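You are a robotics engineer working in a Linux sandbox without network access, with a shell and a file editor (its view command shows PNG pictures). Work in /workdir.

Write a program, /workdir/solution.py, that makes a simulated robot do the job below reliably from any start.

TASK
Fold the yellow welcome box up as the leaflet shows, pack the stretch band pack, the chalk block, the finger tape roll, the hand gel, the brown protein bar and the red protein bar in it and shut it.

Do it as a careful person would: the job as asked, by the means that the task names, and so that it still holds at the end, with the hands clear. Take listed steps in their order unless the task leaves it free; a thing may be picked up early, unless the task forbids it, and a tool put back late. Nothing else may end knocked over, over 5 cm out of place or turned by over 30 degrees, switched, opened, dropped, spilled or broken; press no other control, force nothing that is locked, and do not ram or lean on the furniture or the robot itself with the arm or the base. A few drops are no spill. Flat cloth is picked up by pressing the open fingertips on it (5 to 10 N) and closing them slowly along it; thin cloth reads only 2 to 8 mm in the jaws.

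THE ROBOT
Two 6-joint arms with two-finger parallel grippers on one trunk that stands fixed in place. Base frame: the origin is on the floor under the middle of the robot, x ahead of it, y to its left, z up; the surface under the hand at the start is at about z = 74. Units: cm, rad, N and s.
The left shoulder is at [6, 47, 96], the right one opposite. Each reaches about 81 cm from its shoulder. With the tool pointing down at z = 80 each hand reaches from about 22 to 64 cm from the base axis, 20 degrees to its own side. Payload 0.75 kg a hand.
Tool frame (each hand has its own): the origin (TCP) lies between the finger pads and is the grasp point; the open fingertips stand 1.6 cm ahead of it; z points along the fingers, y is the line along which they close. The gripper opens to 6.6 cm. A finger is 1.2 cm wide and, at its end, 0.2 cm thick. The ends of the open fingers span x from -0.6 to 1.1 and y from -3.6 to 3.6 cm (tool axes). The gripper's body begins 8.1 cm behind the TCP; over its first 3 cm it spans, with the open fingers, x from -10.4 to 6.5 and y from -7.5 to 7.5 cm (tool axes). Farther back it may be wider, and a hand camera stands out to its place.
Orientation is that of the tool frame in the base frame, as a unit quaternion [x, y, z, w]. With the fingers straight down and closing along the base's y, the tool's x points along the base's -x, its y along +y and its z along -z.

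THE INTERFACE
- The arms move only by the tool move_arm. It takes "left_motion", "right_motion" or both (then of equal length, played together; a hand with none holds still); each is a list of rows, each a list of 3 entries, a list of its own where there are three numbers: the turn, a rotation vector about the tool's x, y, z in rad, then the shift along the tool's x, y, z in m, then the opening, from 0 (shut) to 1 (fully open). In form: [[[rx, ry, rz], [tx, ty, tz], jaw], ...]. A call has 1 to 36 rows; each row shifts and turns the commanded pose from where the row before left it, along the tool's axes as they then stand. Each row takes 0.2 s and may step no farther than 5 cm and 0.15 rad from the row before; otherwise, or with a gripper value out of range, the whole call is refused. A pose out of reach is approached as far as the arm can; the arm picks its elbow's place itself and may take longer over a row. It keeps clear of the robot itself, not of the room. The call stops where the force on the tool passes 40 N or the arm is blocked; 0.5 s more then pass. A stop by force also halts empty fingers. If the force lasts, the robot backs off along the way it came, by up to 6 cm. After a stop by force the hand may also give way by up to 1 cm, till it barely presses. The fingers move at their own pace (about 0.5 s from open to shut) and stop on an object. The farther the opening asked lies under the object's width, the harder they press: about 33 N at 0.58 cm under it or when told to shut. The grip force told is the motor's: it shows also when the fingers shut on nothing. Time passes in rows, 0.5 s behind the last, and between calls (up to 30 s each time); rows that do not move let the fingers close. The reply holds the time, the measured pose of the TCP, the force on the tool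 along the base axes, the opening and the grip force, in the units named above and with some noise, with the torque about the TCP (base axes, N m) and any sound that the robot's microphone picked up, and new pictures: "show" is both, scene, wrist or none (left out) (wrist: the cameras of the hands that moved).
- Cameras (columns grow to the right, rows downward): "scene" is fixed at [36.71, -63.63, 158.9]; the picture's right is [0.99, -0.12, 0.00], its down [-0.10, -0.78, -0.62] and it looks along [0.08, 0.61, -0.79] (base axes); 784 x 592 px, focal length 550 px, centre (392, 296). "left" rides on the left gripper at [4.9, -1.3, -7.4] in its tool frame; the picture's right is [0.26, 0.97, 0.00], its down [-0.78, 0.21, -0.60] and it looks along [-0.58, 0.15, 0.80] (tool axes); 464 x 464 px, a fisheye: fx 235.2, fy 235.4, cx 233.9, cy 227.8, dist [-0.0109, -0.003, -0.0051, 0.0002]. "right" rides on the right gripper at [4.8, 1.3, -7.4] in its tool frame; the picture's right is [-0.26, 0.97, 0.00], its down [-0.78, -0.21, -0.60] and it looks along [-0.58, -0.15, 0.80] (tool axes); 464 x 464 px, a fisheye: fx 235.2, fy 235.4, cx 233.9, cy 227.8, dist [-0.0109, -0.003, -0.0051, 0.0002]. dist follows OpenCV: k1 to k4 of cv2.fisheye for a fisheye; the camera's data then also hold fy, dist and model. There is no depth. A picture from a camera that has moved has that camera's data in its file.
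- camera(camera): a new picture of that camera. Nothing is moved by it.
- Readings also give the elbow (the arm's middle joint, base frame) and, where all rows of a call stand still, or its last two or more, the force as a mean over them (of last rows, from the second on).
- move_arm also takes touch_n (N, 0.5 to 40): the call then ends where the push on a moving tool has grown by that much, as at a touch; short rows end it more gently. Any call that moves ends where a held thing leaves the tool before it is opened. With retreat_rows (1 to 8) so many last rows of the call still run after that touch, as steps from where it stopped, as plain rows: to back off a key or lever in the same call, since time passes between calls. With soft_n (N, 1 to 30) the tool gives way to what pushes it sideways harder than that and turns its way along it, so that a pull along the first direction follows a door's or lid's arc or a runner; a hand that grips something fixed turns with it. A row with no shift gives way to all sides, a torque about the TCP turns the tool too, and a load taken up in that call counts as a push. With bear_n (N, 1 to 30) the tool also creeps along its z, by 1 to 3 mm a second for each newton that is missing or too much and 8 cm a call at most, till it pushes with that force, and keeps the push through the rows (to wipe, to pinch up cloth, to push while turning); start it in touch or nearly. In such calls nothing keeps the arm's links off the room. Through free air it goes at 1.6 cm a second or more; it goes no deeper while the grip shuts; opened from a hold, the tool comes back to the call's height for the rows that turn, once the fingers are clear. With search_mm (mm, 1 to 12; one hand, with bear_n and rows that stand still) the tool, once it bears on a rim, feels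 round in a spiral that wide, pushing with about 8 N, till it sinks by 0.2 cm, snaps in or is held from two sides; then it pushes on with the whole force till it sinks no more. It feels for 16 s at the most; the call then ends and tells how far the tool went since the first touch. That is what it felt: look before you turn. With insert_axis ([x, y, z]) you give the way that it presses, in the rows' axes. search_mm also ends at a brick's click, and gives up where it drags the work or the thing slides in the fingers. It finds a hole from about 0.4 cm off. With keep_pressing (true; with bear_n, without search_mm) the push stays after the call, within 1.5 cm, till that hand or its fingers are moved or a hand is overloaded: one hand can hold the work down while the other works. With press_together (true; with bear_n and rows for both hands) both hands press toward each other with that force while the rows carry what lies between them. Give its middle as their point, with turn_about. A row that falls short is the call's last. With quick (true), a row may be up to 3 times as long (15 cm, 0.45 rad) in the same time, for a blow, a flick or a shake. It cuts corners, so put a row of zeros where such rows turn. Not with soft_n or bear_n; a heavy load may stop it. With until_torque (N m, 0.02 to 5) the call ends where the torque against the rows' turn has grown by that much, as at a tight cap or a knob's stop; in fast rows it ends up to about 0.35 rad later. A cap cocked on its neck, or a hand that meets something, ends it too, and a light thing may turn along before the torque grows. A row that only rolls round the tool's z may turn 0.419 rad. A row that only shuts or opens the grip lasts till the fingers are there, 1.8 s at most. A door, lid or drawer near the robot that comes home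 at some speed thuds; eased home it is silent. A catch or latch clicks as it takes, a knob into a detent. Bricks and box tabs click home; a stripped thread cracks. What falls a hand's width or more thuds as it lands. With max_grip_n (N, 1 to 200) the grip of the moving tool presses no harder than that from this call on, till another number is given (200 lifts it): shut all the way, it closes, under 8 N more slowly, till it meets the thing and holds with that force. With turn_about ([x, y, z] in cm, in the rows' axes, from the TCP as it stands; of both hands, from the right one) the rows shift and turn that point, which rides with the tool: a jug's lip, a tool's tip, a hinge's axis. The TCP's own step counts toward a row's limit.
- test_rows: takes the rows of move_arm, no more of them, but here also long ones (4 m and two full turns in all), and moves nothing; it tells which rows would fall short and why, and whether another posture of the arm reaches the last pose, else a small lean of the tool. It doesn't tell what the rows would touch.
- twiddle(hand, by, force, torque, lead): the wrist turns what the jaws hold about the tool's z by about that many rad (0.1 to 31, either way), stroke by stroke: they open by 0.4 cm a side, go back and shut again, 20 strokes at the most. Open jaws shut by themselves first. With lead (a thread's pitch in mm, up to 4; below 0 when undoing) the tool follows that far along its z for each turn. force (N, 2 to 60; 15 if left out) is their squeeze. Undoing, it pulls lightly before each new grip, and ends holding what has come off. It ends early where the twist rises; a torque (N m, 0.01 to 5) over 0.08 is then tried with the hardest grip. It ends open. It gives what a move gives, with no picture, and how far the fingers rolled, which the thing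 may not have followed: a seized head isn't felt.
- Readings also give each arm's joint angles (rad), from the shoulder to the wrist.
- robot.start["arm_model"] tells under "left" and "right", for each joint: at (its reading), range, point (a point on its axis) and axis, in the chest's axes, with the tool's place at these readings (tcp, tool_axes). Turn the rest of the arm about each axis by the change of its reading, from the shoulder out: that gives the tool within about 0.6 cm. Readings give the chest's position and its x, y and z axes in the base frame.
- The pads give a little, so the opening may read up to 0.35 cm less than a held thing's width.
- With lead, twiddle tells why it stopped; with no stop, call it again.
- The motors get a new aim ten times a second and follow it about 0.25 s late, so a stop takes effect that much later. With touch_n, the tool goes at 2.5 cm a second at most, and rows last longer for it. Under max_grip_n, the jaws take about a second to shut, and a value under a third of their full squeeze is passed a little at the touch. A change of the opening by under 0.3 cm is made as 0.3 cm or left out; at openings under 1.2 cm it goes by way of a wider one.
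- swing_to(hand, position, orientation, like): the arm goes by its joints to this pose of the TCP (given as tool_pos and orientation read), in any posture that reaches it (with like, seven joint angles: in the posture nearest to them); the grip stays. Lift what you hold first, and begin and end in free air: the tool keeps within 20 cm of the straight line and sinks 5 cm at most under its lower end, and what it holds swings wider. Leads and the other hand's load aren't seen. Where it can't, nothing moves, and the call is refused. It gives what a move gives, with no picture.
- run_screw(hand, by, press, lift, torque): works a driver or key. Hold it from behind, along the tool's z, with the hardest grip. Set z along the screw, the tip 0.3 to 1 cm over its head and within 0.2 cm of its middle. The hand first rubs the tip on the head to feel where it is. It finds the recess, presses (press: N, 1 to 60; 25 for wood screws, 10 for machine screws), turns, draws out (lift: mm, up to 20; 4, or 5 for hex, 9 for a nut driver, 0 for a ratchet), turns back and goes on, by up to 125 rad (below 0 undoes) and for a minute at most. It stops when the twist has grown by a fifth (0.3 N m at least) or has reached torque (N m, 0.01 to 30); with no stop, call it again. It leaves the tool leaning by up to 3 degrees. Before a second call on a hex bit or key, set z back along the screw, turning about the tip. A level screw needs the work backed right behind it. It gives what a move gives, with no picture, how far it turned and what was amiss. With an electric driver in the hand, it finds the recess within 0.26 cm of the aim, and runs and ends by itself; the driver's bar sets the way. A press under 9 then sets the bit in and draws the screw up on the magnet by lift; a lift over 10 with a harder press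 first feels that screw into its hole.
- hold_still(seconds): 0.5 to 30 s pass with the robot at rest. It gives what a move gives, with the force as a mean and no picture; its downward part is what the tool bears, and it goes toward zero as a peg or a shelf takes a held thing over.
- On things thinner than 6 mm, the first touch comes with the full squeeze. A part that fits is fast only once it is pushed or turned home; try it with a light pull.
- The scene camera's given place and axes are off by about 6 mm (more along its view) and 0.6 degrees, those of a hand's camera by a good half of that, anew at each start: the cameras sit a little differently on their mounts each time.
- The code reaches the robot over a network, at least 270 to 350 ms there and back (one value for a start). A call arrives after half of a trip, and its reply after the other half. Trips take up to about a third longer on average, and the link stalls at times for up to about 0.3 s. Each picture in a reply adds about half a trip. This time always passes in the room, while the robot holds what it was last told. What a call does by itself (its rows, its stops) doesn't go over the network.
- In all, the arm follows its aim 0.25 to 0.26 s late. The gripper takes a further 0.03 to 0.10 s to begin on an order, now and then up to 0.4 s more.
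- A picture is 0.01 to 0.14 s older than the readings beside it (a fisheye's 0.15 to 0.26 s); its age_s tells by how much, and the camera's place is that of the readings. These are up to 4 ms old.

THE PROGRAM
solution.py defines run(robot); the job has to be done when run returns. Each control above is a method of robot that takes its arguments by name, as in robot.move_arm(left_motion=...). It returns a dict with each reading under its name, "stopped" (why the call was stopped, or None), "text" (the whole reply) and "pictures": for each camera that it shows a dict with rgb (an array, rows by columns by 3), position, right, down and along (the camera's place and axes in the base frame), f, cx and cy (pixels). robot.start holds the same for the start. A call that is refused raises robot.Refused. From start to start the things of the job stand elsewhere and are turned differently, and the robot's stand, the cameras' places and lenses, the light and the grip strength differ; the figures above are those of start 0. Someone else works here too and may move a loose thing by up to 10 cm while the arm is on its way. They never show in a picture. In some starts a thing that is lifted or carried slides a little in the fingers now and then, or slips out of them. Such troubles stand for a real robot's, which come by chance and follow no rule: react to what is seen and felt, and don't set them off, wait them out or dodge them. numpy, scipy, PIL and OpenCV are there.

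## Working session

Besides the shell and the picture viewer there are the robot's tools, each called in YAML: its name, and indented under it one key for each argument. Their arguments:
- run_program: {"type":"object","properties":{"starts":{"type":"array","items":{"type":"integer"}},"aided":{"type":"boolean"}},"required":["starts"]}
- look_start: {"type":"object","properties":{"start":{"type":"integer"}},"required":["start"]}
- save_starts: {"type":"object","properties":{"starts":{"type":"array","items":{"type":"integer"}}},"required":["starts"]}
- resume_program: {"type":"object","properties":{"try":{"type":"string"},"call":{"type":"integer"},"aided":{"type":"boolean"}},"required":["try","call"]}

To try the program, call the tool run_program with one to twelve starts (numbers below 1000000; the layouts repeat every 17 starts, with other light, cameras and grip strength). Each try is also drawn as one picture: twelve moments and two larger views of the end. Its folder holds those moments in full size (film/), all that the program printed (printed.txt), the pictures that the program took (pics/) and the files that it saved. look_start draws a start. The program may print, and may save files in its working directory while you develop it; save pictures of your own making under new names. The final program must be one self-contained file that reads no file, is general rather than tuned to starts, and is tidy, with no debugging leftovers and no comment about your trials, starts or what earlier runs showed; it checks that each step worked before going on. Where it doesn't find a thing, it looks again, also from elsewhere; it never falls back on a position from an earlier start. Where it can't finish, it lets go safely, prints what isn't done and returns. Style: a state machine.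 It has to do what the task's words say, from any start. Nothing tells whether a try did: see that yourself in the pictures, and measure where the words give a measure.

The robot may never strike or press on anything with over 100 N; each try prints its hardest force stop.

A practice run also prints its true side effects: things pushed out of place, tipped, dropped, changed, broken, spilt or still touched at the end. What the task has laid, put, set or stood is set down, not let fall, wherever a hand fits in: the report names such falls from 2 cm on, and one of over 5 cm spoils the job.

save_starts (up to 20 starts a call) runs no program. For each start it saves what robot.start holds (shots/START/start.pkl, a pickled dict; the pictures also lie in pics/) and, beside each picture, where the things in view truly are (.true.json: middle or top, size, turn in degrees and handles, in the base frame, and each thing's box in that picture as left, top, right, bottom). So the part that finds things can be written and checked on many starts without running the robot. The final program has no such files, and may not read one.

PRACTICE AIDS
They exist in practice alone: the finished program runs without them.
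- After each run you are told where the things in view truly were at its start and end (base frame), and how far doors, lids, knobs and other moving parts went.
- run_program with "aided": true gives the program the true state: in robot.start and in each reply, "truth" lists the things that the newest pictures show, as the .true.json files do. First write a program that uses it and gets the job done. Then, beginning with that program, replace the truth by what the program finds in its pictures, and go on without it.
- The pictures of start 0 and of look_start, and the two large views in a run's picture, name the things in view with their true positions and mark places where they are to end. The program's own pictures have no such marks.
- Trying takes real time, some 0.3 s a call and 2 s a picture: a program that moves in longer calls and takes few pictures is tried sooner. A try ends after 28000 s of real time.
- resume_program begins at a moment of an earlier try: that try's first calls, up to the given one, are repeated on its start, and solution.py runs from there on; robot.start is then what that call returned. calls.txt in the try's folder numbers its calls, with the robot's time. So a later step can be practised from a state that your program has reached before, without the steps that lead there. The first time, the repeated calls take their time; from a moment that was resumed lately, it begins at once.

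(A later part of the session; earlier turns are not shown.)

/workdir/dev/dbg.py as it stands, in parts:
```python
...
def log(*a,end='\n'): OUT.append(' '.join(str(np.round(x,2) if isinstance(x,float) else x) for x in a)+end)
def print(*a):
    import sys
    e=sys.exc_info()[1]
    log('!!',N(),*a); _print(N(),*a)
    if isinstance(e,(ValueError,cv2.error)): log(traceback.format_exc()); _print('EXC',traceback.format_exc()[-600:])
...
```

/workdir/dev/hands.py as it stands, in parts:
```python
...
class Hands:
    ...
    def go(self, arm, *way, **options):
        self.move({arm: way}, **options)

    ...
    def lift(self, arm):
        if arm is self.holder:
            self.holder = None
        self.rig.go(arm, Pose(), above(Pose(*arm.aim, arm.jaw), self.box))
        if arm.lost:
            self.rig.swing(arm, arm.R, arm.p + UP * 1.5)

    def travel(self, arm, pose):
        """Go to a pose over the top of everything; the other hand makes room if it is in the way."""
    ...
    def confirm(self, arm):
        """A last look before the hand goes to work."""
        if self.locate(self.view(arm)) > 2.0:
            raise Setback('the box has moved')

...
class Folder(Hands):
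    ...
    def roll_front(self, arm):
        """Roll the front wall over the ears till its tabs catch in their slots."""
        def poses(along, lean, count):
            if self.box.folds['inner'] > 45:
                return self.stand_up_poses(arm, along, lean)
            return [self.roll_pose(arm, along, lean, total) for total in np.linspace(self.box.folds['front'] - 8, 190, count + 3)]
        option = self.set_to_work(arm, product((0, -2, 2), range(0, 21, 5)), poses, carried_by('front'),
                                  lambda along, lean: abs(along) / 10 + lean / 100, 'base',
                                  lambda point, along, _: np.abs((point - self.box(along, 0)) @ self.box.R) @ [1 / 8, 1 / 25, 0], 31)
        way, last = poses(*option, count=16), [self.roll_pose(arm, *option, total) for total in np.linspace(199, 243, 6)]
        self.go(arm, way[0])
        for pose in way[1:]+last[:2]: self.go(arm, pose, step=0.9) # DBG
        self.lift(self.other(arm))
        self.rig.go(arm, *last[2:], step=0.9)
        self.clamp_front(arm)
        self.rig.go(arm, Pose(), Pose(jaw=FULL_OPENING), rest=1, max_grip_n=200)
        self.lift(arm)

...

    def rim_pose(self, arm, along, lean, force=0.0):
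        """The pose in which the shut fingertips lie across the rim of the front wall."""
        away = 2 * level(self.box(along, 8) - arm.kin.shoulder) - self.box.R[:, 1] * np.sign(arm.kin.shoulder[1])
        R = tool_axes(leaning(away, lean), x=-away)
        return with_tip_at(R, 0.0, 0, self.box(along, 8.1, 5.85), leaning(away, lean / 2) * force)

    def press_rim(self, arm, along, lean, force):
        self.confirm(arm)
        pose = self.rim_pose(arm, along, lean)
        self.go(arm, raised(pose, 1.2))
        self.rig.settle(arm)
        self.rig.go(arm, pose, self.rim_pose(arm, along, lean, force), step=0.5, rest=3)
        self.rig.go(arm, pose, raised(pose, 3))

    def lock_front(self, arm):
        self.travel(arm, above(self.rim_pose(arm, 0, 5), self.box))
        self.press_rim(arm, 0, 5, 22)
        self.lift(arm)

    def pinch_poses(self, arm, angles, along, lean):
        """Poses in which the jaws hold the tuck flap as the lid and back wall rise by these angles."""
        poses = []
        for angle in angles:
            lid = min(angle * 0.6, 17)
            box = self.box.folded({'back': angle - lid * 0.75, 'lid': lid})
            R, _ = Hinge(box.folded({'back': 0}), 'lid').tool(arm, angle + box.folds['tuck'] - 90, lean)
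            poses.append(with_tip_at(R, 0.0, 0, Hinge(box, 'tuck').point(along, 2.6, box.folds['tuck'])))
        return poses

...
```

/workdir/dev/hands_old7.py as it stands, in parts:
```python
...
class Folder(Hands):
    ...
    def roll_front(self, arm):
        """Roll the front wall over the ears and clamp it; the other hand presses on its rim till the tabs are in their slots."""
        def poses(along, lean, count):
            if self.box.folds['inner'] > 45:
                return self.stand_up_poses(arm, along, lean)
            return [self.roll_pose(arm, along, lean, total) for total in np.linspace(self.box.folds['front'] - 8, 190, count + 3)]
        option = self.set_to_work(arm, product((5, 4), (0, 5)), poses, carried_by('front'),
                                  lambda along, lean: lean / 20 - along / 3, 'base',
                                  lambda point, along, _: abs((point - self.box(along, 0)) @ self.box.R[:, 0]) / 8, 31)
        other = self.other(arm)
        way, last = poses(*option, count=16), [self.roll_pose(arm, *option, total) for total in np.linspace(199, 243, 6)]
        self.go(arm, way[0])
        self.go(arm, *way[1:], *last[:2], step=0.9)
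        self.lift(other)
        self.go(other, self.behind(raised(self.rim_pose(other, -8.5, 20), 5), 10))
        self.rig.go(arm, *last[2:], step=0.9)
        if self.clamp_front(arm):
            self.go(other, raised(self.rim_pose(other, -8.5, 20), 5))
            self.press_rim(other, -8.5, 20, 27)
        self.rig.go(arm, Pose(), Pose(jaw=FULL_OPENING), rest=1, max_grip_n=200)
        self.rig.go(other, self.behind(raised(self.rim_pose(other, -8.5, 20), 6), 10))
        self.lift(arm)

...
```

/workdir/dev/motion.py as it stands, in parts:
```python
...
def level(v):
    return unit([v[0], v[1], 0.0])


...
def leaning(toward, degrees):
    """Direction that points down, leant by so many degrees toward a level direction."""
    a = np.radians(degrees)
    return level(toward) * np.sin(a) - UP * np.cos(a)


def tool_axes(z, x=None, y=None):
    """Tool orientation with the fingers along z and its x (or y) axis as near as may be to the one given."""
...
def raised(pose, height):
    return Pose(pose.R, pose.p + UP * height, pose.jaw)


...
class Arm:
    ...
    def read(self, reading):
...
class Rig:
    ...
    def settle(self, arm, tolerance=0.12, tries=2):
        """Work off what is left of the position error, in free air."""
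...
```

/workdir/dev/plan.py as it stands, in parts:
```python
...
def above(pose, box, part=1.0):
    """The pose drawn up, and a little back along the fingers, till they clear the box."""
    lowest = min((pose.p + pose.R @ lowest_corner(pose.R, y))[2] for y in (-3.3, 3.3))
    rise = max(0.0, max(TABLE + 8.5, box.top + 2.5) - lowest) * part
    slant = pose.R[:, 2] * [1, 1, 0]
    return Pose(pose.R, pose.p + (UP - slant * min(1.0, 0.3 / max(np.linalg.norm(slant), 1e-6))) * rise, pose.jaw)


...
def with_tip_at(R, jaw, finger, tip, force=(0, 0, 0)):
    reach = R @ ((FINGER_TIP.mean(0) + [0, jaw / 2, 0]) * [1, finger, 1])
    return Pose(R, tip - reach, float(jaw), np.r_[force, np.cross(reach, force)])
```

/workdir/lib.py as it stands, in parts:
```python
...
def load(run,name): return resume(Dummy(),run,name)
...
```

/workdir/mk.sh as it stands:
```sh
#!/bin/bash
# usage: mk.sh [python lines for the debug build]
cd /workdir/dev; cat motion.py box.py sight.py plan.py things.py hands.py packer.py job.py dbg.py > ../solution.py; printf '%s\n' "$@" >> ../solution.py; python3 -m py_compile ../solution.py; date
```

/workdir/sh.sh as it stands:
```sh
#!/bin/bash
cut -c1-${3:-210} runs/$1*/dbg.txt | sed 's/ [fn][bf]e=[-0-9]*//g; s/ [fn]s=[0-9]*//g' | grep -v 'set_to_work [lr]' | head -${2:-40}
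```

```bash
cd /workdir; cat dev/things.py dev/packer.py dev/plan.py
```

```text
Thing = namedtuple('Thing', 'name size squeeze symmetry slot looks')
Lying = namedtuple('Lying', 'p heading misfit', defaults=(0.0,))
THINGS = [
    Thing('stretch band pack', (8.2, 4.6, 2.1), 9, 180, (-3.0, -3.4, 0.0, 0),
          lambda red, blue, light: (red < -0.3) & (blue < -0.03) & (blue > 0.75 * red)),
    Thing('chalk block', (5.2, 5.2, 2.3), 9, 90, (5.0, -2.9, 0.0, 0),
          lambda red, blue, light: (np.abs(red + 0.1) < 0.12) & (np.abs(blue - 0.22) < 0.125) & (light > -0.75)),
    Thing('finger tape roll', (4.9, 4.9, 2.4), 7, 15, (-4.6, 2.9, 0.0, -90),
          lambda red, blue, light: (red < -0.15) & (blue > 0.3 - 0.2 * red)),
    Thing('hand gel', (5.7, 3.3, 2.0), 7, 180, (3.7, 2.9, 0.0, 0),
          lambda red, blue, light: (red < -0.28) & (blue > 0.0) & (blue < 0.15 - 0.2 * red)),
    Thing('brown protein bar', (9.8, 3.1, 1.8), 4, 180, (0.5, -3.1, 2.25, 0),
          lambda red, blue, light: (red > 0.11) & (red < 0.55) & (np.abs(blue + 0.08) < 0.25) & (light < -0.45)),
    Thing('red protein bar', (9.8, 3.1, 1.8), 4, 180, (-0.3, 2.6, 2.3, 0),
          lambda red, blue, light: (red > 0.4) & (blue > 0.1))]


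def find_thing(view, table, thing, floor=TABLE):
    """Patches of the thing's colour as places where it may lie, the one that best fits its size first."""
    mask = (thing.looks(*np.moveaxis(view.tint - table, -1, 0)) & (view.light > 18)).astype(np.uint8)
    mask = cv2.morphologyEx(mask, cv2.MORPH_OPEN, np.ones((3, 3), np.uint8))
    mask = cv2.morphologyEx(mask, cv2.MORPH_CLOSE, np.ones((5, 5), np.uint8))
    found = []
    for contour in cv2.findContours(mask, cv2.RETR_EXTERNAL, cv2.CHAIN_APPROX_NONE)[0]:
        rays = view.rays(contour[:, 0].astype(float))
        if cv2.contourArea(contour) < 60 or rays[:, 2].max() > -0.35:
            continue
        shadows = [cv2.convexHull((view.eye + rays * (z - view.eye[2]) / rays[:, 2:])[:, :2].astype(np.float32))
                   for z in (floor, floor + thing.size[2])]
        area, footprint = cv2.intersectConvexConvex(*shadows)
        if area < 3:
            continue
        centre, sides, heading = cv2.minAreaRect(footprint)
        full = np.prod(sides) * (np.pi / 4 if thing.symmetry < 90 else 1)
        misfit = abs(max(sides) - thing.size[0]) / 2 + abs(min(sides) - thing.size[1]) + 3 * abs(area / full - 1)
        found.append(Lying(np.array([*centre, floor]), heading + 90 * (sides[1] > sides[0]), misfit))
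    return sorted(found, key=lambda lying: lying.misfit)


def room_around(views, table, lying, thing):
    """A function that tells how much bare table the views show around upright balls, the thing itself aside."""
    reach = np.array(thing.size) * [0.5, 0.5, 1] + [0.5, 0.5, 0]
    corners = (np.array(list(product((-1, 1), (-1, 1), (0, 1)))) * reach) @ spin(UP, lying.heading).T + lying.p
    maps = []
    for view in views:
        tint = view.tint - table
        bare = ((np.abs(tint[..., :2]).max(-1) < 0.13) & (tint[..., 2] > -0.8)).astype(np.uint8)
        bare = cv2.morphologyEx(bare, cv2.MORPH_CLOSE, np.ones((5, 5), np.uint8))
        cv2.fillConvexPoly(bare, cv2.convexHull(view.project(corners).astype(np.int32)), 1)
        maps.append(cv2.distanceTransform(bare, cv2.DIST_L2, 3) - cv2.distanceTransform(1 - bare, cv2.DIST_L2, 3))

    def room(body):
        feet = np.c_[body[:, :2], np.full(len(body), TABLE)]
        gaps = [np.where(view.shows(view.project(feet)), view.sample(distance, view.project(feet)[None])[0], -30)
                * np.linalg.norm(feet - view.eye, axis=1) / view.focal[0] for view, distance in zip(views, maps)]
        return (np.max(gaps, 0) - body[:, 3]).min()
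    return room


def slot_in(box, thing):
    u, v, z, heading = thing.slot
    return Lying(box(u, v, CARD + z), box.yaw + heading)


def grasp_pose(lying, turn, lean, jaw):
    """The jaws across a thing, their tips just over what it lies on, leant along it."""
    ahead = spin(UP, lying.heading + turn) @ U
    R = tool_axes(leaning(ahead, lean), x=-ahead)
    return Pose(R, lying.p + UP * 0.65 - R @ (FINGER_TIP.mean(0) * [1, 0, 1]), jaw)


class Packer(Folder):
    """Finding the things, and carrying them into the box."""

    def __init__(self, robot):
        super().__init__(robot)
        self.overviews = {}
        self.packed = []
        self.set_down = None

    def lies_at(self, view, thing, near=None, misfit=1.2):
        """Where the view shows the thing, on the table, on the box's floor or on what is packed; None if it does not."""
        found = []
        for floor in (TABLE, TABLE + CARD, TABLE + CARD + 2.25):
            found += [lying for lying in find_thing(view, self.left.table_tint, thing, floor)
                      if lying.misfit < misfit and self.support(lying, thing) == floor
                      and (near is None or np.linalg.norm((lying.p - near.p)[:2]) < 2.0)]
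        return min(found, key=lambda lying: lying.misfit, default=None)

    def support(self, lying, thing):
        """The height of what bears a thing at this place."""
        u, v, _ = (lying.p - self.box.p) @ self.box.R
        if abs(u) > 10.6 or abs(v) > 8.6:
            return TABLE
        slots = [(other.slot, other.size) for other in self.packed if other.slot[2] == 0]
        on_top = thing.slot[2] > 0 or any(abs(u - slot[0]) < size[0] / 2 and abs(v - slot[1]) < size[1] / 2 for slot, size in slots)
        return TABLE + CARD + 2.25 if on_top else TABLE + CARD

    def seek(self, arm, thing):
        """Look for a thing in front of the box, then around and in it; a second picture from over it must agree."""
        for spot in ((-6, 25), (9, 25), (0, 2), (-10, 12), (15, 12), (0, 33), (19, 24), (16, 0), (-14, 0)):
            if spot not in self.overviews:
                self.overviews[spot] = self.view_down(arm, self.box(*spot), 17)
            rough = self.lies_at(self.overviews[spot], thing, misfit=2.0)
            if rough:
                view = self.view_down(arm, rough.p * [1, 1, 0] + UP * TABLE + level(rough.p - arm.kin.shoulder) * -4, 15)
                lying = self.lies_at(view, thing, rough)
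                if lying:
                    return lying, [view, *self.overviews.values()]
        raise Setback(f'the {thing.name} is not to be seen')

    def room_beside(self, box, lying, thing):
        """How wide the gap is between a box and a thing outside it, and the way from the thing to the box."""
        middle = (lying.p - box.p) @ box.R
        way = box.R @ np.r_[middle[:2].clip([-10.8, -8.8], [10.8, 8.8]) - middle[:2], 0]
        half = np.abs(unit(way) @ spin(UP, lying.heading))[:2] @ thing.size[:2] / 2
        return np.linalg.norm(way) - half, unit(way)

    def make_room(self, arm, thing, lying, place):
        """Slide the box away from a thing that lies too close to it, or back if it is far from its place."""
        goal = self.box if self.lies_near(place, 6.0) else flat_box(*place, self.box.folds)
        gap, way = self.room_beside(goal, lying, thing)
        if lying.p[2] == TABLE and gap < 4.2:
            goal = flat_box(*(goal.p + way * (5.2 - gap))[:2], goal.yaw, goal.folds)
        if goal is self.box:
            return False
        self.haul(arm, goal)
        self.overviews.clear()
        return True

    def carry(self, arm, thing, lying, views):
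        width = thing.size[1]
        room = room_around(views, arm.table_tint, lying, thing)

        def poses(turn, flip, lean):
            return [grasp_pose(lying, turn, lean, min(width + 1.5, FULL_OPENING)),
                    grasp_pose(slot_in(self.box, thing), flip, lean, width + 0.6)]

        def dislike(turn, flip, lean):
            pick = poses(turn, flip, lean)[0]
            roll = 1 + level(pick.R[:, 0]) @ level(pick.p - arm.kin.shoulder)
            return abs(lean - 10) / 40 + roll / 3 + flip / 360 - min(room(balls(arm, [pick])[0, :FINGER_BALL_COUNT]), 0.5) / 2
        options = product(range(0, 360, thing.symmetry), (0, 180), range(-20, 31, 5))
        turn, flip, lean = choose(dislike, candidates(arm, options, poses, self.box, far=max(FAR_LIMIT, lying.p[0] + 4)))
        self.travel(arm, above(poses(turn, flip, lean)[0], self.box))
        seen = self.lies_at(self.view(arm), thing, lying)
        if seen is None:
            raise Setback(f'the {thing.name} has moved')
        twist = (seen.heading - lying.heading + thing.symmetry / 2) % thing.symmetry - thing.symmetry / 2
        lying = Lying(seen.p, lying.heading + twist * (thing.symmetry >= 90))
        pick = poses(turn, flip, lean)[0]
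        self.lower(arm, pick)
        self.go(arm, Pose(jaw=0.0), rest=3, max_grip_n=thing.squeeze)
        self.set_down = pick
        if abs(arm.opening - width) > 0.6:
            raise Setback(f'the jaws miss the {thing.name}')
        self.travel(arm, above(poses(turn, flip, lean)[1], self.box)._replace(jaw=0.0))
        view = self.view(arm)
        if abs(arm.opening - width) > 0.8:
            raise Setback(f'the {thing.name} has slipped out of the jaws')
        self.locate(view)
        put = poses(turn, flip, lean)[1]
        self.set_down = put._replace(p=put.p - self.slide(arm, view, thing, pick, lying))
        self.put_down(arm)

    def slide(self, arm, view, thing, pick, lying):
        """How far a held thing has slid along the jaws."""
        held = arm.p + arm.R @ ((lying.p - pick.p) @ pick.R)
        along = level(arm.R[:, 0])
        for seen in find_thing(view, arm.table_tint, thing, held[2])[:1]:
            if seen.misfit < 0.8 and 0.8 < np.linalg.norm(seen.p - held) < 3:
                return along * ((seen.p - held) @ along)
        return np.zeros(3)

    def lower(self, arm, pose):
        self.go(arm, above(pose, self.box), above(pose, self.box, 0.4))
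        self.rig.settle(arm)
        self.go(arm, pose, step=0.9)

    def put_down(self, arm):
        """Set what the jaws hold down at the place meant for it, and let go."""
        pose = self.set_down._replace(jaw=0.0)
        if arm.opening > 1 and np.linalg.norm(arm.p - pose.p) > 1:
            if np.linalg.norm((arm.p - pose.p)[:2]) > 4 or arm.lost:
                self.travel(arm, above(pose, self.box))
            self.lower(arm, pose)
        self.set_down = None
        self.rig.go(arm, Pose(jaw=min(arm.opening + 0.7, FULL_OPENING)), rest=1)
        self.rig.go(arm, above(Pose(*arm.aim), self.box), Pose(jaw=FULL_OPENING), step=2, max_grip_n=200)

    def is_packed(self, arm, thing):
        slot = slot_in(self.box, thing)
        for view_of in (self.view, lambda arm: self.view_down(arm, slot.p * [1, 1, 0] + UP * TABLE, 13)):
            for seen in find_thing(view_of(arm), arm.table_tint, thing, slot.p[2]):
                u, v, _ = (seen.p - slot.p) @ self.box.R
                if seen.misfit < 1.5 and abs(u) < 1.3 + 1.2 * (thing.slot[2] > 0) and abs(v) < 1.3:
                    return True
        return False


ARM_REACH = 60.2
WRIST = 20.0
STAND_FRONT, STAND_TOP = 19.5, 83.8
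FAR_LIMIT = 64.0
ENOUGH, TOO_TIGHT = 1.5, -0.6
FINGER_BALLS = np.array([[0.3, 0.4, 0.0, 0.7], [0.2, 0.9, -1.6, 1.2], [0, 1.4, -3.7, 1.8], [0, 1.6, -6.0, 2.2]])
BODY_BALLS = np.array([[0, y, -8.9, 2.7] for y in (-5.7, -2.9, 0, 2.9, 5.7)]
                      + [[4.9, 0, -8.3, 2.5], [-5, 0, -12.3, 2.3], [-8.2, 0, -11, 3.1],
                         [0, 0, -13, 3.8], [0, 0, -17, 3.4], [0, 0, -WRIST, 3.7]])
TIP_BALLS = 4


def balls(arm, poses):
    """Balls (x, y, z, radius) that wrap the hand and forearm in each pose; those at the fingertips come first."""
    out = []
    for R, p, jaw, _ in poses:
        finger = FINGER_BALLS + [0, jaw / 2, 0, 0]
        hand = np.vstack([np.stack([finger, finger * [1, -1, 1, 1]], 1).reshape(-1, 4), BODY_BALLS])
        hand[:, :3] = hand[:, :3] @ R.T + p
        span = hand[-1, :3] - arm.kin.shoulder
        rise = np.sqrt(max(ARM_REACH ** 2 - span @ span, 0)) / 2
        toward_elbow = unit(UP * rise - span / 2)
        out.append(np.vstack([hand] + [np.r_[hand[-1, :3] + toward_elbow * d, 3.2] for d in (6, 12, 18)]))
    return np.array(out)


def gap_between(a, b):
    a, b = a.reshape(-1, 4), b.reshape(-1, 4)
    return (np.linalg.norm(a[:, None, :3] - b[:, :3], axis=-1) - a[:, None, 3] - b[:, 3]).min()


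def gap_to_box(body, box, skip=()):
    body, gap = body.reshape(-1, 4), np.inf
    for name, (R, t) in box.frames.items():
        panel = PANELS[name]
        if name not in skip and box.heights[name] > TABLE + 0.8:
            own = (body[:, :3] - t) @ R
            beside = (own[:, :2] @ panel.normals.T - panel.offsets).max(1).clip(0)
            gap = min(gap, (np.hypot(beside, own[:, 2] - CARD / 2) - body[:, 3]).min() - CARD / 2)
    return gap


def margins(arm, poses, box, skip=(), far=FAR_LIMIT):
    """What is to spare, in cm, in reach and toward the table, the robot's stand, the leaflet and the box."""
    body = balls(arm, poses)
    upper = body[:, TIP_BALLS:].reshape(-1, 4)
    wrists = np.array([p - R[:, 2] * WRIST for R, p, _, _ in poses])
    off_stand = np.hypot((upper[:, 0] - STAND_FRONT).clip(0), (upper[:, 2] - STAND_TOP).clip(0))
    return np.array([(ARM_REACH - np.linalg.norm(wrists - arm.kin.shoulder, axis=1).max() - 1.0) * 0.7,
                     (upper[:, 2] - upper[:, 3]).min() - TABLE,
                     (off_stand - upper[:, 3]).min(),
                     far - (upper[:, 0] + upper[:, 3] - 0.5 * (upper[:, 2] - TABLE)).max(),
                     gap_to_box(body, box, skip)])


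def followable(arm, poses):
    q = arm.kin.solve(*poses[0][:2])[0]
    for R, p, _, load in poses:
        q, miss = arm.kin.inverse(R, p, q)
        if miss > 0.02 or q[1] + max(arm.give(q, load)[1], 0.02) > 1.16 or q[4] < 0.22 or abs(q[5]) > 2.98:
            return False
    return True


class Candidate:
    """One way for an arm to do something; its poses are worked out and checked only when asked for."""

    def __init__(self, arm, option, poses_of, box, limits):
        self.arm, self.option, self.poses_of, self.box, self.limits = arm, option, poses_of, box, limits

    @cached_property
    def poses(self):
        return self.poses_of(*self.option)

    @cached_property
    def spare(self):
        ends = self.poses[::max(1, len(self.poses) - 1)]
        approach = [above(pose, self.box, part) for pose in ends for part in (0.25, 0.6)]
        return margins(self.arm, self.poses + approach, self.box, **self.limits).min()

    @cached_property
    def body(self):
        return balls(self.arm, self.poses + [above(pose, self.box) for pose in self.poses])

    @cached_property
    def followable(self):
        return followable(self.arm, self.poses)


def candidates(arm, options, poses_of, box, **limits):
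    return [Candidate(arm, option, poses_of, box, limits) for option in options]


def choose(dislike, *groups):
    """One candidate from each group: the least disliked ones that leave enough room, to each other as well."""
    best, best_rating = None, -np.inf
    rated = [(dislike(*(value for one in team for value in one.option)), team) for team in product(*groups)]
    for cost, team in sorted(rated, key=lambda entry: entry[0]):
        needed = max(best_rating + cost, TOO_TIGHT)
        if needed >= ENOUGH:
            break
        if all(one.spare > needed for one in team):
            spare = min([one.spare for one in team] + [gap_between(a.body, b.body) - 1.5 for a, b in combinations(team, 2)])
            if spare > needed and all(one.followable for one in team):
                best, best_rating = team, min(spare, ENOUGH) - cost
    if best is None:
        raise Setback('a place is out of reach')
    return [value for one in best for value in one.option]


def above(pose, box, part=1.0):
    """The pose drawn up, and a little back along the fingers, till they clear the box."""
    lowest = min((pose.p + pose.R @ lowest_corner(pose.R, y))[2] for y in (-3.3, 3.3))
    rise = max(0.0, max(TABLE + 8.5, box.top + 2.5) - lowest) * part
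    slant = pose.R[:, 2] * [1, 1, 0]
    return Pose(pose.R, pose.p + (UP - slant * min(1.0, 0.3 / max(np.linalg.norm(slant), 1e-6))) * rise, pose.jaw)


class Hinge:
    """A panel's hinge as it lies in the room: out points along the unfolded panel, up the way it folds."""

    def __init__(self, box, name):
        panel = PANELS[name]
        R, t = box.frames[panel.parent]
        self.middle, self.axis, self.out, self.up = R @ panel.pivot + t, R @ panel.axis, R @ panel.out, R @ UP
        self.width = {'front': 11.2, 'rim': 6.0}.get(name, panel.width)
        self.length = np.ptp(panel.outline @ panel.axis[:2])

    def radial(self, degrees):
        return spin(self.axis, degrees) @ self.out

    def point(self, along, radius, degrees, behind=0.0):
        """A point beside the panel's back when it is folded by so many degrees."""
        return self.middle + self.axis * along + self.radial(degrees) * radius - self.radial(degrees + 90) * behind

    def tool(self, arm, tilt, lean, flip=1):
        """Jaws across a level hinge, leant along it away from the shoulder and tilted about it; and the outer finger."""
        away = self.axis * np.sign(self.axis @ (self.middle - arm.kin.shoulder))
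        R = spin(self.axis, tilt) @ tool_axes(leaning(away, lean), x=-away * flip)
        return R, np.sign(R[:, 1] @ self.out)

    def torque(self, degrees, rest):
        """About what the crease resists with, in N cm."""
        return CREASE_TORQUE * self.length * np.clip((degrees - rest) / (18 + 0.6 * max(rest, 0)), 0, 1)


CREASE_TORQUE = 1.1


def rest_after(peak):
    return 0.63 * (peak - 10)


FINGER_TIP = np.array([[-0.1, 0.0, 1.6], [0.95, 0.0, 1.6], [0.95, 0.2, 1.6], [-0.1, 0.2, 1.6]])
FINGER_TAPER = np.array([[-0.3, 0.0, -1], [0.14, 0.0, -1], [0.14, 0.5, -1], [-0.3, 0.5, -1]])


def tip_against(R, finger, point, push, edgeward, depth):
    """Where a fingertip's middle lies when the finger, so deep inside a panel's free edge, pushes on it at a point."""
    mirror = np.array([1, finger, 1])
    corners = ((FINGER_TIP - FINGER_TIP.mean(0)) * mirror) @ R.T
    taper = (FINGER_TAPER * mirror) @ R.T
    hull = np.vstack([corners, corners + taper * (depth / (taper @ edgeward).clip(0.6))[:, None]])
    return point - push * (hull @ push).max()


def with_tip_at(R, jaw, finger, tip, force=(0, 0, 0)):
    reach = R @ ((FINGER_TIP.mean(0) + [0, jaw / 2, 0]) * [1, finger, 1])
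    return Pose(R, tip - reach, float(jaw), np.r_[force, np.cross(reach, force)])
```

```bash
cd /workdir; grep -h "STOP" runs/0[5-7]*/dbg.txt | sed 's/^!! #[0-9]* //' | cut -c1-90 | sed 's/[0-9.]\+/N/g' | sort | uniq -c | sort -rn; grep -l "left the" runs/0[5-7]*/dbg.txt; ./sh.sh 079 60 170
```

```text
     14 STOP stopped in row N (right hand): the force on the tool passed its limit at N N (the re
      5 STOP stopped in row N (left hand): the force on the tool passed its limit at N N (the rea
      4 STOP stopped in row N (left hand): the held thing left the tool; the commanded pose is now
      1 STOP stopped in row N (left hand): the held thing left the tool; the commanded pose is no
runs/059_start0/dbg.txt
runs/064_start109/dbg.txt
runs/072_start121/dbg.txt
runs/072_start123/dbg.txt
runs/073_start120/dbg.txt
== MARK roll_front #177 t=468
#177   choose set_to_work [0, 5, 32, 16, 0, 0] [3.57 1.46] 1.1s
#183   V [40.24 -4.02] 11.2 q 0.95 {} T 40.2 -3.9 12/0 inner=20 rim=2
#184 roll_front l d [ 0.21 -0.05  0.15] F [-2.  3.  4.] op 0.00 T 40.2 -3.9 12/0 front=38 inner=20 rim=2
#185 roll_front l d [ 0.05 -0.02 -0.04] F [-0. -0. -3.] op 0.00 T 40.2 -3.9 12/0 front=38 inner=20 rim=2
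#186 roll_front l d [ 0.12  0.01 -0.  ] F [-0.  2. -4.] op 0.00 T 40.2 -3.9 12/0 front=38 inner=20 rim=2
#187 roll_front l d [0.08 0.05 0.16] F [-4.  6.  2.] op 0.00 T 40.2 -3.9 12/0 front=45 inner=21 rim=3
#188 roll_front l d [ 0.02 -0.09  0.04] F [-5.  6.  1.] op 0.00 T 40.2 -3.9 12/0 front=55 inner=22 rim=3
#189 roll_front l d [-0.02 -0.1   0.14] F [-5.  6.  2.] op 0.00 T 40.2 -3.9 12/0 front=67 inner=22 rim=3
#190 roll_front l d [-0.01 -0.12  0.25] F [-5.  6.  2.] op 0.17 T 40.2 -3.9 12/0 front=78 inner=22 rim=4
#191 roll_front l d [-0.07 -0.04  0.24] F [-5.  7.  3.] op 1.16 T 40.2 -3.9 12/0 front=85 inner=22 rim=4
#192 roll_front l d [-0.04 -0.28  0.31] F [-4.  6.  3.] op 1.45 T 40.2 -3.9 12/0 front=89 inner=22 rim=4
#193 roll_front l d [-0.06 -0.32  0.3 ] F [-3.  8.  3.] op 1.74 T 40.2 -3.9 12/0 front=90 inner=24 rim=5
#194 roll_front l d [-0.08 -0.24  0.34] F [-3.  6.  5.] op 2.03 T 40.2 -3.9 12/0 front=90 inner=28 rim=7
#195 roll_front l d [-0.09 -0.16  0.35] F [-3.  8.  7.] op 2.35 T 40.2 -3.9 12/0 front=90 inner=32 rim=10
#196 roll_front l d [-0.08 -0.17  0.31] F [-3.  7.  9.] op 2.64 T 40.2 -4.0 12/0 front=91 inner=39 rim=13
#197 roll_front l d [-0.05 -0.24  0.36] F [-4.  8. 10.] op 2.61 T 40.2 -4.0 12/0 front=91 inner=43 rim=16
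#198 roll_front l d [-0.03 -0.23  0.36] F [-3.  6. 11.] op 2.93 T 40.2 -4.0 12/0 front=91 inner=44 rim=24
#199 roll_front l d [-0.01 -0.33  0.33] F [-2.  4. 11.] op 2.96 T 40.2 -4.0 12/0 front=91 inner=45 rim=33
#200 roll_front l d [-0.01 -0.32  0.08] F [-2.  3. 10.] op 2.96 T 40.2 -4.0 12/0 front=90 inner=45 rim=52
#201 roll_front l d [-0.04 -0.18  0.1 ] F [-1.  3. 13.] op 2.96 T 40.2 -4.0 12/0 front=89 inner=46 rim=59
#202 roll_front l d [-0.07 -0.04 -0.01] F [ 2. -1. 13.] op 2.67 T 40.2 -4.0 12/0 front=87 inner=46 rim=69
#203 roll_front l d [-0.08 -0.   -0.21] F [-1.  2. 10.] op 2.41 T 40.2 -4.0 12/0 front=87 inner=46 rim=80
#204 roll_front l d [-0.11  0.15 -0.26] F [-2.  4.  9.] op 2.41 T 40.2 -4.0 12/0 front=88 inner=46 rim=88
#206 roll_front l d [-0.34  0.44 -0.72] F [-0.  1.  5.] op 2.87 T 40.0 -3.2 11/0 front=89 inner=58 rim=97
#207 clamp_front l d [ 0.22 -0.35  0.48] F [-0.  0.  3.] op 1.74 T 40.2 -3.8 11/0 front=89 inner=89 rim=79
#208 clamp_front l d [ 0.    0.03 -0.  ] F [ 3. -4. 14.] op 1.74 T 40.2 -3.8 11/0 front=89 inner=90 rim=78
#209 clamp_front l d [-0.   -0.15  0.36] F [ 5. -8. -1.] op 0.84 T 40.3 -3.9 11/0 front=90 inner=110 rim=70
#210 clamp_front l d [-0.01  0.19 -0.03] F [ 0. -2.  7.] op 0.87 T 40.3 -3.7 11/0 front=90 inner=108 rim=72
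#211 roll_front l d [ 0.19  0.24 -0.01] F [ 0. -0. -1.] op 6.61 T 40.3 -3.7 11/0 front=90 inner=105 rim=74
#215   V [40.39 -4.02] 11.0 q 0.8 0.9 0.92 0.91 0.9 0.89 {'front': 88, 'inner': 62} T 40.3 -3.7 11/0 front=90 inner=105 rim=74
== MARK lock_front #215 t=546
#217   V [40.43 -3.74] 10.7 q 0.9 {} T 40.3 -3.7 11/0 front=90 inner=105 rim=74
#218 press_rim l d [-0.04  0.17  0.19] F [-0. -1.  2.] op 0.00 
#221 heard: click, click
#221 press_rim l d [-0.11 -0.27  0.13] F [ 5. -6. 26.] op 0.00 
#222 press_rim l d [-0.33 -0.37 -0.19] F [ 0.  1. -3.] op 0.00 
```

```bash
cd /workdir; cat dev/sight.py
```

```text
class View:
    """A picture with its camera."""

    def __init__(self, picture):
        self.rgb = np.asarray(picture['rgb'])
        self.eye = np.array(picture['position'], float)
        self.R = Rotation.from_matrix(np.stack([picture[k] for k in ('right', 'down', 'along')], 1)).as_matrix()
        self.focal = np.array([picture['f'], picture.get('fy', picture['f'])])
        self.centre = np.array([picture['cx'], picture['cy']])
        self.lens = picture['dist'] if picture.get('model') == 'fisheye' else None
        self.smooth = cv2.GaussianBlur(self.rgb.astype(np.float32), (0, 0), 0.8)
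        self.light = self.smooth[..., :2].mean(-1)

    @cached_property
    def tint(self):
        """How red, blue and light each pixel is, as logarithms."""
        r, g, b = np.moveaxis(np.log(self.smooth + 4), -1, 0)
        return np.stack([r - g, b - g, g], -1)

    @cached_property
    def card(self):
        """+1 where a pixel shows card, -1 where it shows something else, 0 where it is too dark to tell."""
        r, g, b = np.moveaxis(self.smooth, -1, 0) + 1
        yellow = np.clip((0.52 - b / self.light.clip(1)) / 0.1, -1, 1)
        yellow = np.minimum(yellow, np.clip((0.19 - np.abs(g / r - 0.8)) / 0.05, -1, 1))
        return (yellow * np.clip((self.light - 45) / 25, 0, 1)).astype(np.float32)

    def bend(self, angle):
        return angle * (1 + sum(k * angle ** (2 * n + 2) for n, k in enumerate(self.lens)))

    def project(self, points):
        d = (points - self.eye) @ self.R
        r = np.maximum(np.linalg.norm(d[..., :2], axis=-1), 1e-9)
        if self.lens is None:
            scale = 1 / np.maximum(d[..., 2], 1e-3)
        else:
            scale = self.bend(np.minimum(np.arctan2(r, d[..., 2]), 1.5)) / r
        return self.centre + self.focal * d[..., :2] * scale[..., None]

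    def rays(self, pixels):
        xy = (pixels - self.centre) / self.focal
        r = np.maximum(np.linalg.norm(xy, axis=-1), 1e-9)
        angle = np.arctan(r) if self.lens is None else np.minimum(r, 1.4)
        for _ in range(0 if self.lens is None else 5):
            angle = np.minimum(angle + r - self.bend(angle), 1.5)
        return np.concatenate([xy * (np.sin(angle) / r)[..., None], np.cos(angle)[..., None]], -1) @ self.R.T

    def shows(self, pixels, margin=4):
        inside = ((pixels > margin) & (pixels < np.array(self.light.shape[::-1]) - margin)).all(-1)
        return inside if self.lens is None else inside & (np.linalg.norm(pixels - self.centre, axis=-1) < 245 - margin)

    @staticmethod
    def sample(image, pixels):
        pixels = pixels.astype(np.float32)
        return cv2.remap(image, pixels[..., 0], pixels[..., 1], cv2.INTER_LINEAR)


def table_tint(views, box):
    """The bare table's tint around the box."""
    around = np.array([box(u, v) for u in np.arange(-20, 20) for v in np.arange(-30, 25)])[None]
    tints = []
    for view in views:
        pixels = view.project(around)
        bare = view.shows(pixels) & (view.sample(view.card, pixels) < -0.9) & (view.sample(view.light, pixels) > 80)
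        tints.append(view.sample(view.tint, pixels)[bare])
    return np.median(np.vstack(tints), 0)


def outline_in(view, box):
    """The points of the box's outline that a view shows against its surroundings, and the panels they belong to."""
    frames = box.frames
    points, outward = [], []
    for name, (R, t) in frames.items():
        flat, normals, _ = EDGES[name]
        facing = np.sign(((view.eye - t) @ R)[2] - CARD / 2)
        points.append((flat + UP * facing * CARD / 2) @ R.T + t)
        outward.append(normals @ R.T)
    points, outward = np.vstack(points), np.vstack(outward)
    along = np.vstack([np.cross(EDGES[name][1], UP) @ R.T for name, (R, t) in frames.items()])
    pixels = view.project(points)
    tangent = view.project(points + along * 0.05) - pixels
    size = np.linalg.norm(tangent, axis=1).clip(1e-6)
    normal = tangent[:, ::-1] * [1, -1] / size[:, None]
    normal *= np.sign(((view.project(points + outward * 0.05) - pixels) * normal).sum(1))[:, None]
    keep = view.shows(pixels)
    for offset, covered in ((7, False), (3, False), (-5, True)):
        keep &= np.isfinite(box.depth(view.eye, view.rays(pixels + normal * offset))) == covered
    return points[keep], pixels[keep], normal[keep], np.minimum(size[keep] / 0.4, 1.5), EDGE_OWNERS[keep]


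def match_outline(view, pixels, normal, reach):
    """How far along each normal the card ends in the picture, and how clearly."""
    width = max(3, reach // 3)
    steps = np.arange(-reach - width, reach + width + 1)
    line = pixels[:, None] + normal[:, None] * steps[:, None]
    profile = view.sample(view.card, line) * view.shows(line, 0)
    total = np.c_[np.zeros(len(pixels)), np.cumsum(profile, 1)]
    at = np.arange(width, len(steps) - width)
    inside, outside = (total[:, at] - total[:, at - width]) / width, (total[:, at + width + 1] - total[:, at + 1]) / width
    score = (inside - outside) / 2
    best = np.argmax(score - 0.25 * (steps[at] / reach) ** 2, 1).clip(1, len(at) - 2)
    rows = np.arange(len(pixels))
    before, here, after = (score[rows, best + k] for k in (-1, 0, 1))
    fine = np.clip(0.5 * (before - after) / np.minimum(before - 2 * here + after, -1e-3), -0.5, 0.5)
    return steps[at][best] + fine, np.clip((here - 0.55) / 0.25, 0, 1)


LOOSE = (2.0, 2.0, 1.5, 0.06, 0.06, 0.1)
ON_TABLE = (2.0, 2.0, 0.1, 0.004, 0.004, 0.15)


def fit_outline(view, box, spread=ON_TABLE, reaches=(40, 30, 22, 15, 10, 7, 5, 4, 4), slack=MappingProxyType({})):
    """Move the box, and bend its folds within their slack in degrees, till its outline lies on the one in the picture.

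    Also gives the share of the outline that agrees, and the covariance."""
    prior = np.r_[spread, np.radians(list(slack.values()))]
    moved = np.zeros(len(prior))
    for reach in reaches:
        points, pixels, normal, size, owners = outline_in(view, box)
        if len(points) < 10:
            return box, 0.0, np.diag(prior ** 2)
        miss, clear = match_outline(view, pixels, normal, reach)
        slope = np.stack([((view.project(points + e * 0.01) - pixels) * normal).sum(1) for e in np.eye(3)], 1) / 0.01
        bends = [np.cross(points - Hinge(box, name).middle, slope) @ Hinge(box, name).axis * np.isin(owners, carried_by(name))
                 for name in slack]
        J, step = np.column_stack([slope, np.cross(points - box.p, slope), *bends]), np.zeros(len(prior))
        for scale in (reach, reach / 2, reach / 4):
            weight = clear * size / (1 + ((miss - J @ step) / scale) ** 2) ** 2 / (8 * scale ** 2)
            H = J.T @ (J * weight[:, None]) + np.diag(prior ** -2)
            step = np.linalg.solve(H, J.T @ (weight * miss) - moved / prior ** 2)
        moved += step
        box = Box(rot(step[3:6]) @ box.R, box.p + step[:3], box.folds)
        box = box.folded({name: box.folds[name] + bend for name, bend in zip(slack, np.degrees(step[6:]))})
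    seen = np.abs(view.sample(view.card, (pixels - normal * 5)[None]) * view.sample(view.card, (pixels + normal * 5)[None]))[0] > 0.5
    agree = (clear > 0.3) & (np.abs(miss) < 2.5)
    return box, (agree & seen).sum() / max(seen.sum(), 10), np.linalg.inv(H)


def silhouette(view, box, names):
    mask = np.zeros(view.light.shape, np.uint8)
    for name, face in product(names, (-1, 1)):
        R, t = box.frames[name]
        pixels = view.project((EDGES[name][0] + UP * face * CARD * 0.4) @ R.T + t)
        cv2.fillPoly(mask, [np.round(pixels * 8).astype(np.int32)], 1, shift=3)
    return mask


def measure_fold(view, box, name):
    """The fold's angle that best explains the picture; where the picture cannot tell, the one nearest to the model's."""
    moving = carried_by(name)
    open_ground = view.card * (1 - silhouette(view, box, set(PANELS) - set(moving)))
    angles = box.folds[name] + np.arange(-120, 121, 1.5)
    angles = angles[(angles > -1.5) & (angles < 125)]
    scores = [(open_ground * silhouette(view, box.folded({name: angle}), moving)).sum() for angle in angles]
    return max(0.0, angles[np.argmax(scores - 5 * np.abs(angles - box.folds[name]))])


def search_box(views, box, span, turn):
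    """The place on the table, within span cm and turn degrees of the box's, that best explains the card in the views."""
    inside, outside = [], []
    for name, (R, t) in box.frames.items():
        points, normals, crease = (part[::4] for part in EDGES[name])
        if PANELS[name].width > 2:
            inside.append((points - normals * 1.1) @ R.T + t)
            outside.append((points + normals * 1.3)[~crease] @ R.T + t)
    inside, outside = np.vstack(inside), np.vstack(outside)
    steps = np.arange(-span, span + 0.1, 1.5)
    shifts = np.stack(np.meshgrid(steps, steps, [0.0]), -1).reshape(-1, 1, 3)
    best, best_score = box, -np.inf
    for angle in np.arange(-turn, turn + 0.1, 5):
        score = np.zeros(len(shifts))
        for view in views:
            bare = outside[~np.isfinite(box.depth(view.eye, outside - view.eye))]
            for points, sign in ((inside, 1), (bare, -1)):
                pixels = view.project(box.p + (points - box.p) @ spin(UP, angle).T + shifts)
                score += sign * ((view.sample(view.card, pixels) + 0.3) * view.shows(pixels)).mean(1)
        if score.max() > best_score:
            best, best_score = flat_box(*(box.p + shifts[np.argmax(score), 0])[:2], box.yaw + angle, box.folds), score.max()
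    return best


FINGER_END = np.array([[1.16, 1.03, 0.1], [0.95, 0.0, 1.6], [-0.1, 0.0, 1.6], [-0.61, 0.13, 0.1]])


def find_mount(picture, arm):
    """How far the hand camera sits from its given place (tool axes), told by the open fingertips; None if unseen."""
    view = View(picture)
    R, p = arm.told
    view.eye, view.R = (view.eye - p) @ R, R.T @ view.R
    light = cv2.GaussianBlur(view.rgb.max(-1).astype(np.float32), (0, 0), 0.7) + 20
    shifts = np.stack(np.meshgrid(*[np.arange(-28, 28.1, 0.5)] * 2), -1).reshape(-1, 1, 2)
    slopes, found = [], []
    for side in (-1, 1):
        corners = (FINGER_END + [0, arm.opening / 2, 0]) * [1, side, 1]
        points = np.vstack([np.linspace(a, b, 10)[1:-1] for a, b in zip(corners[:-1], corners[1:])])
        pixels = view.project(points)
        along = view.project(points + np.repeat(np.diff(corners, axis=0), 8, 0) * 0.01) - pixels
        normal = along[:, ::-1] * [-side, side] / np.linalg.norm(along, axis=1)[:, None]
        outside, inside = (view.sample(light, pixels + shifts + normal * k) for k in (1.2, -1.2))
        contrast = (outside - inside).mean(1)
        best = np.argmax(contrast)
        if np.percentile(np.log(outside[best] / inside[best]), 20) < 0.3:
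            return None
        found.append(shifts[best, 0])
        slopes.append(np.stack([(view.project(points - e * 0.1) - pixels).mean(0) / 0.1 for e in np.eye(3)], 1))
    return np.linalg.lstsq(np.vstack(slopes), np.concatenate(found), rcond=None)[0]


def flat_box(x, y, yaw, folds=None):
    return Box(spin(UP, yaw), [x, y, TABLE], folds)


def calibrate(arms, sightings, box):
    """Joint offsets and camera turns from fits (arm, joint angles, box, covariance) of the blank lying still."""
    spread = np.r_[np.tile(np.radians([0.9, 0.6, 0.6, 2.5, 2.0, 2.5, 0.35, 0.35, 0.35]), 2), 5, 5, 20]
    weights = [np.linalg.cholesky(np.linalg.inv(C / 4 + np.diag([0.06] * 3 + [0.002] * 3) ** 2)).T
               for _, _, _, C in sightings]

    def misses(x):
        x = x * spread
        true = flat_box(box.p[0] + x[18], box.p[1] + x[19], box.yaw + x[20])
        out = [x / spread]
        for (arm, q, seen, _), weight in zip(sightings, weights):
            own = x[9 * arms.index(arm):][:9]
            (R0, p0), (R1, p1) = arm.kin.forward(q), arm.kin.forward(q + own[:6])
            turn = R0 @ rot(own[6:]).T @ R1.T
            out.append(weight @ np.r_[seen.p - p0 - turn @ (true.p - p1), rotvec(seen.R @ true.R.T @ turn.T)])
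        return np.concatenate(out)

    best = least_squares(misses, np.zeros(21), loss='soft_l1')
    if best.cost > 60:
        raise Setback('the pictures of the blank do not agree')
    x = best.x * spread
    for k, arm in enumerate(arms):
        arm.offset, arm.camera_turn = x[9 * k:9 * k + 6], rot(x[9 * k + 6:9 * k + 9])
    return flat_box(box.p[0] + x[18], box.p[1] + x[19], box.yaw + x[20])
```

```bash
cd /workdir; for r in 072_start121 072_start123 073_start120; do grep -B2 -A2 "left the" runs/$r/dbg.txt | cut -c1-190; echo; done; python3 - <<'E'
import pickle
L=pickle.load(open('runs/072_start121/log.pkl','rb'))
for r in L:
    if r.get('stopped') and 'left the' in r['stopped']: print(r['stopped'])
E
```

```text
#173 roll_front l d [-0.2   0.12  0.01] F [-4.  2.  2.] op 0.00 
#174 roll_front l d [-0.5   0.38 -0.89] F [-4.  7.  4.] op 5.18 
!! #176 STOP stopped in row 6 (left hand): the held thing left the tool; the commanded pose is now the measured one
#176 roll_front l d [0. 0. 0.] F [ 1. -1.  2.] op 2.85 
!! #176 roll_front: an arm was stopped

#182 roll_front l d [ 0.07 -0.02  0.31] F [-4.  2.  2.] op 0.00 
#183 roll_front l d [-0.27  0.31 -0.57] F [-2.  3.  6.] op 5.46 
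!! #185 STOP stopped in row 6 (left hand): the held thing left the tool; the commanded pose is now the measured one
#185 roll_front l d [0. 0. 0.] F [-3.  2.  0.] op 2.84 
!! #185 roll_front: an arm was stopped

#185 roll_front l d [-0.47  0.14 -0.74] F [-6.  6.  6.] op 5.10 T 40.2 -4.0 12/0 fbe=89 ffe=94 front=91 inner=68 nbe=90 nfe=95 rim=53
#187 roll_front r d [-0.07  0.09 -0.06] F [0. 3. 2.] op 0.00 T 40.2 -4.0 12/0 fbe=89 fs=85 front=91 inner=69 nbe=90 ns=86 rim=54
!! #188 STOP stopped in row 6 (left hand): the held thing left the tool; the commanded pose is now the measured one
#188 roll_front l d [0. 0. 0.] F [ 3. -4.  1.] op 2.73 T 40.1 -3.5 11/0 fbe=89 fs=87 front=89 inner=104 nbe=89 ns=87 rim=53
#189 clamp_front l d [ 0.11 -0.38  0.43] F [ 5. -7.  4.] op 0.81 T 40.2 -4.2 11/0 fbe=89 fs=88 front=90 inner=120 nbe=89 ns=88 rim=59

stopped in row 6 (left hand): the held thing left the tool; the commanded pose is now the measured one
```

```bash
cd /workdir; python3 - <<'E'
import re
p='dev/hands.py'; s=open(p).read()
s=s.replace("        for pose in way[1:]+last[:2]: self.go(arm, pose, step=0.9) # DBG\n","        self.go(arm, *way[1:], *last[:2], step=0.9)\n")
old=s[s.index("    def press_rim("):s.index("    def pinch_poses(")]
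new='''    def lock_front(self, arm):
        """Press on the rim, so that the tabs go home."""
        self.travel(arm, above(self.rim_pose(arm), self.box))
        self.confirm(arm)
        pose = self.rim_pose(arm)
        self.go(arm, raised(pose, 1.2))
        self.rig.settle(arm)
        self.rig.go(arm, pose, self.rim_pose(arm, 22), step=0.5, rest=3)
        self.rig.go(arm, pose, raised(pose, 3))
        self.lift(arm)

'''
s=s.replace(old,new)
old=s[s.index("    def rim_pose("):s.index("    def lock_front(")]
new='''    def rim_pose(self, arm, force=0.0):
        """The pose in which the shut fingertips lie across the rim of the front wall."""
        away = 2 * level(self.box(0, 8) - arm.kin.shoulder) - self.box.R[:, 1] * np.sign(arm.kin.shoulder[1])
        R = tool_axes(leaning(away, 5), x=-away)
        return with_tip_at(R, 0.0, 0, self.box(0, 8.1, 5.85), leaning(away, 2.5) * force)

'''
s=s.replace(old,new)
open(p,'w').write(s)
E
./mk.sh
```

```text
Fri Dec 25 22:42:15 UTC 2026
```

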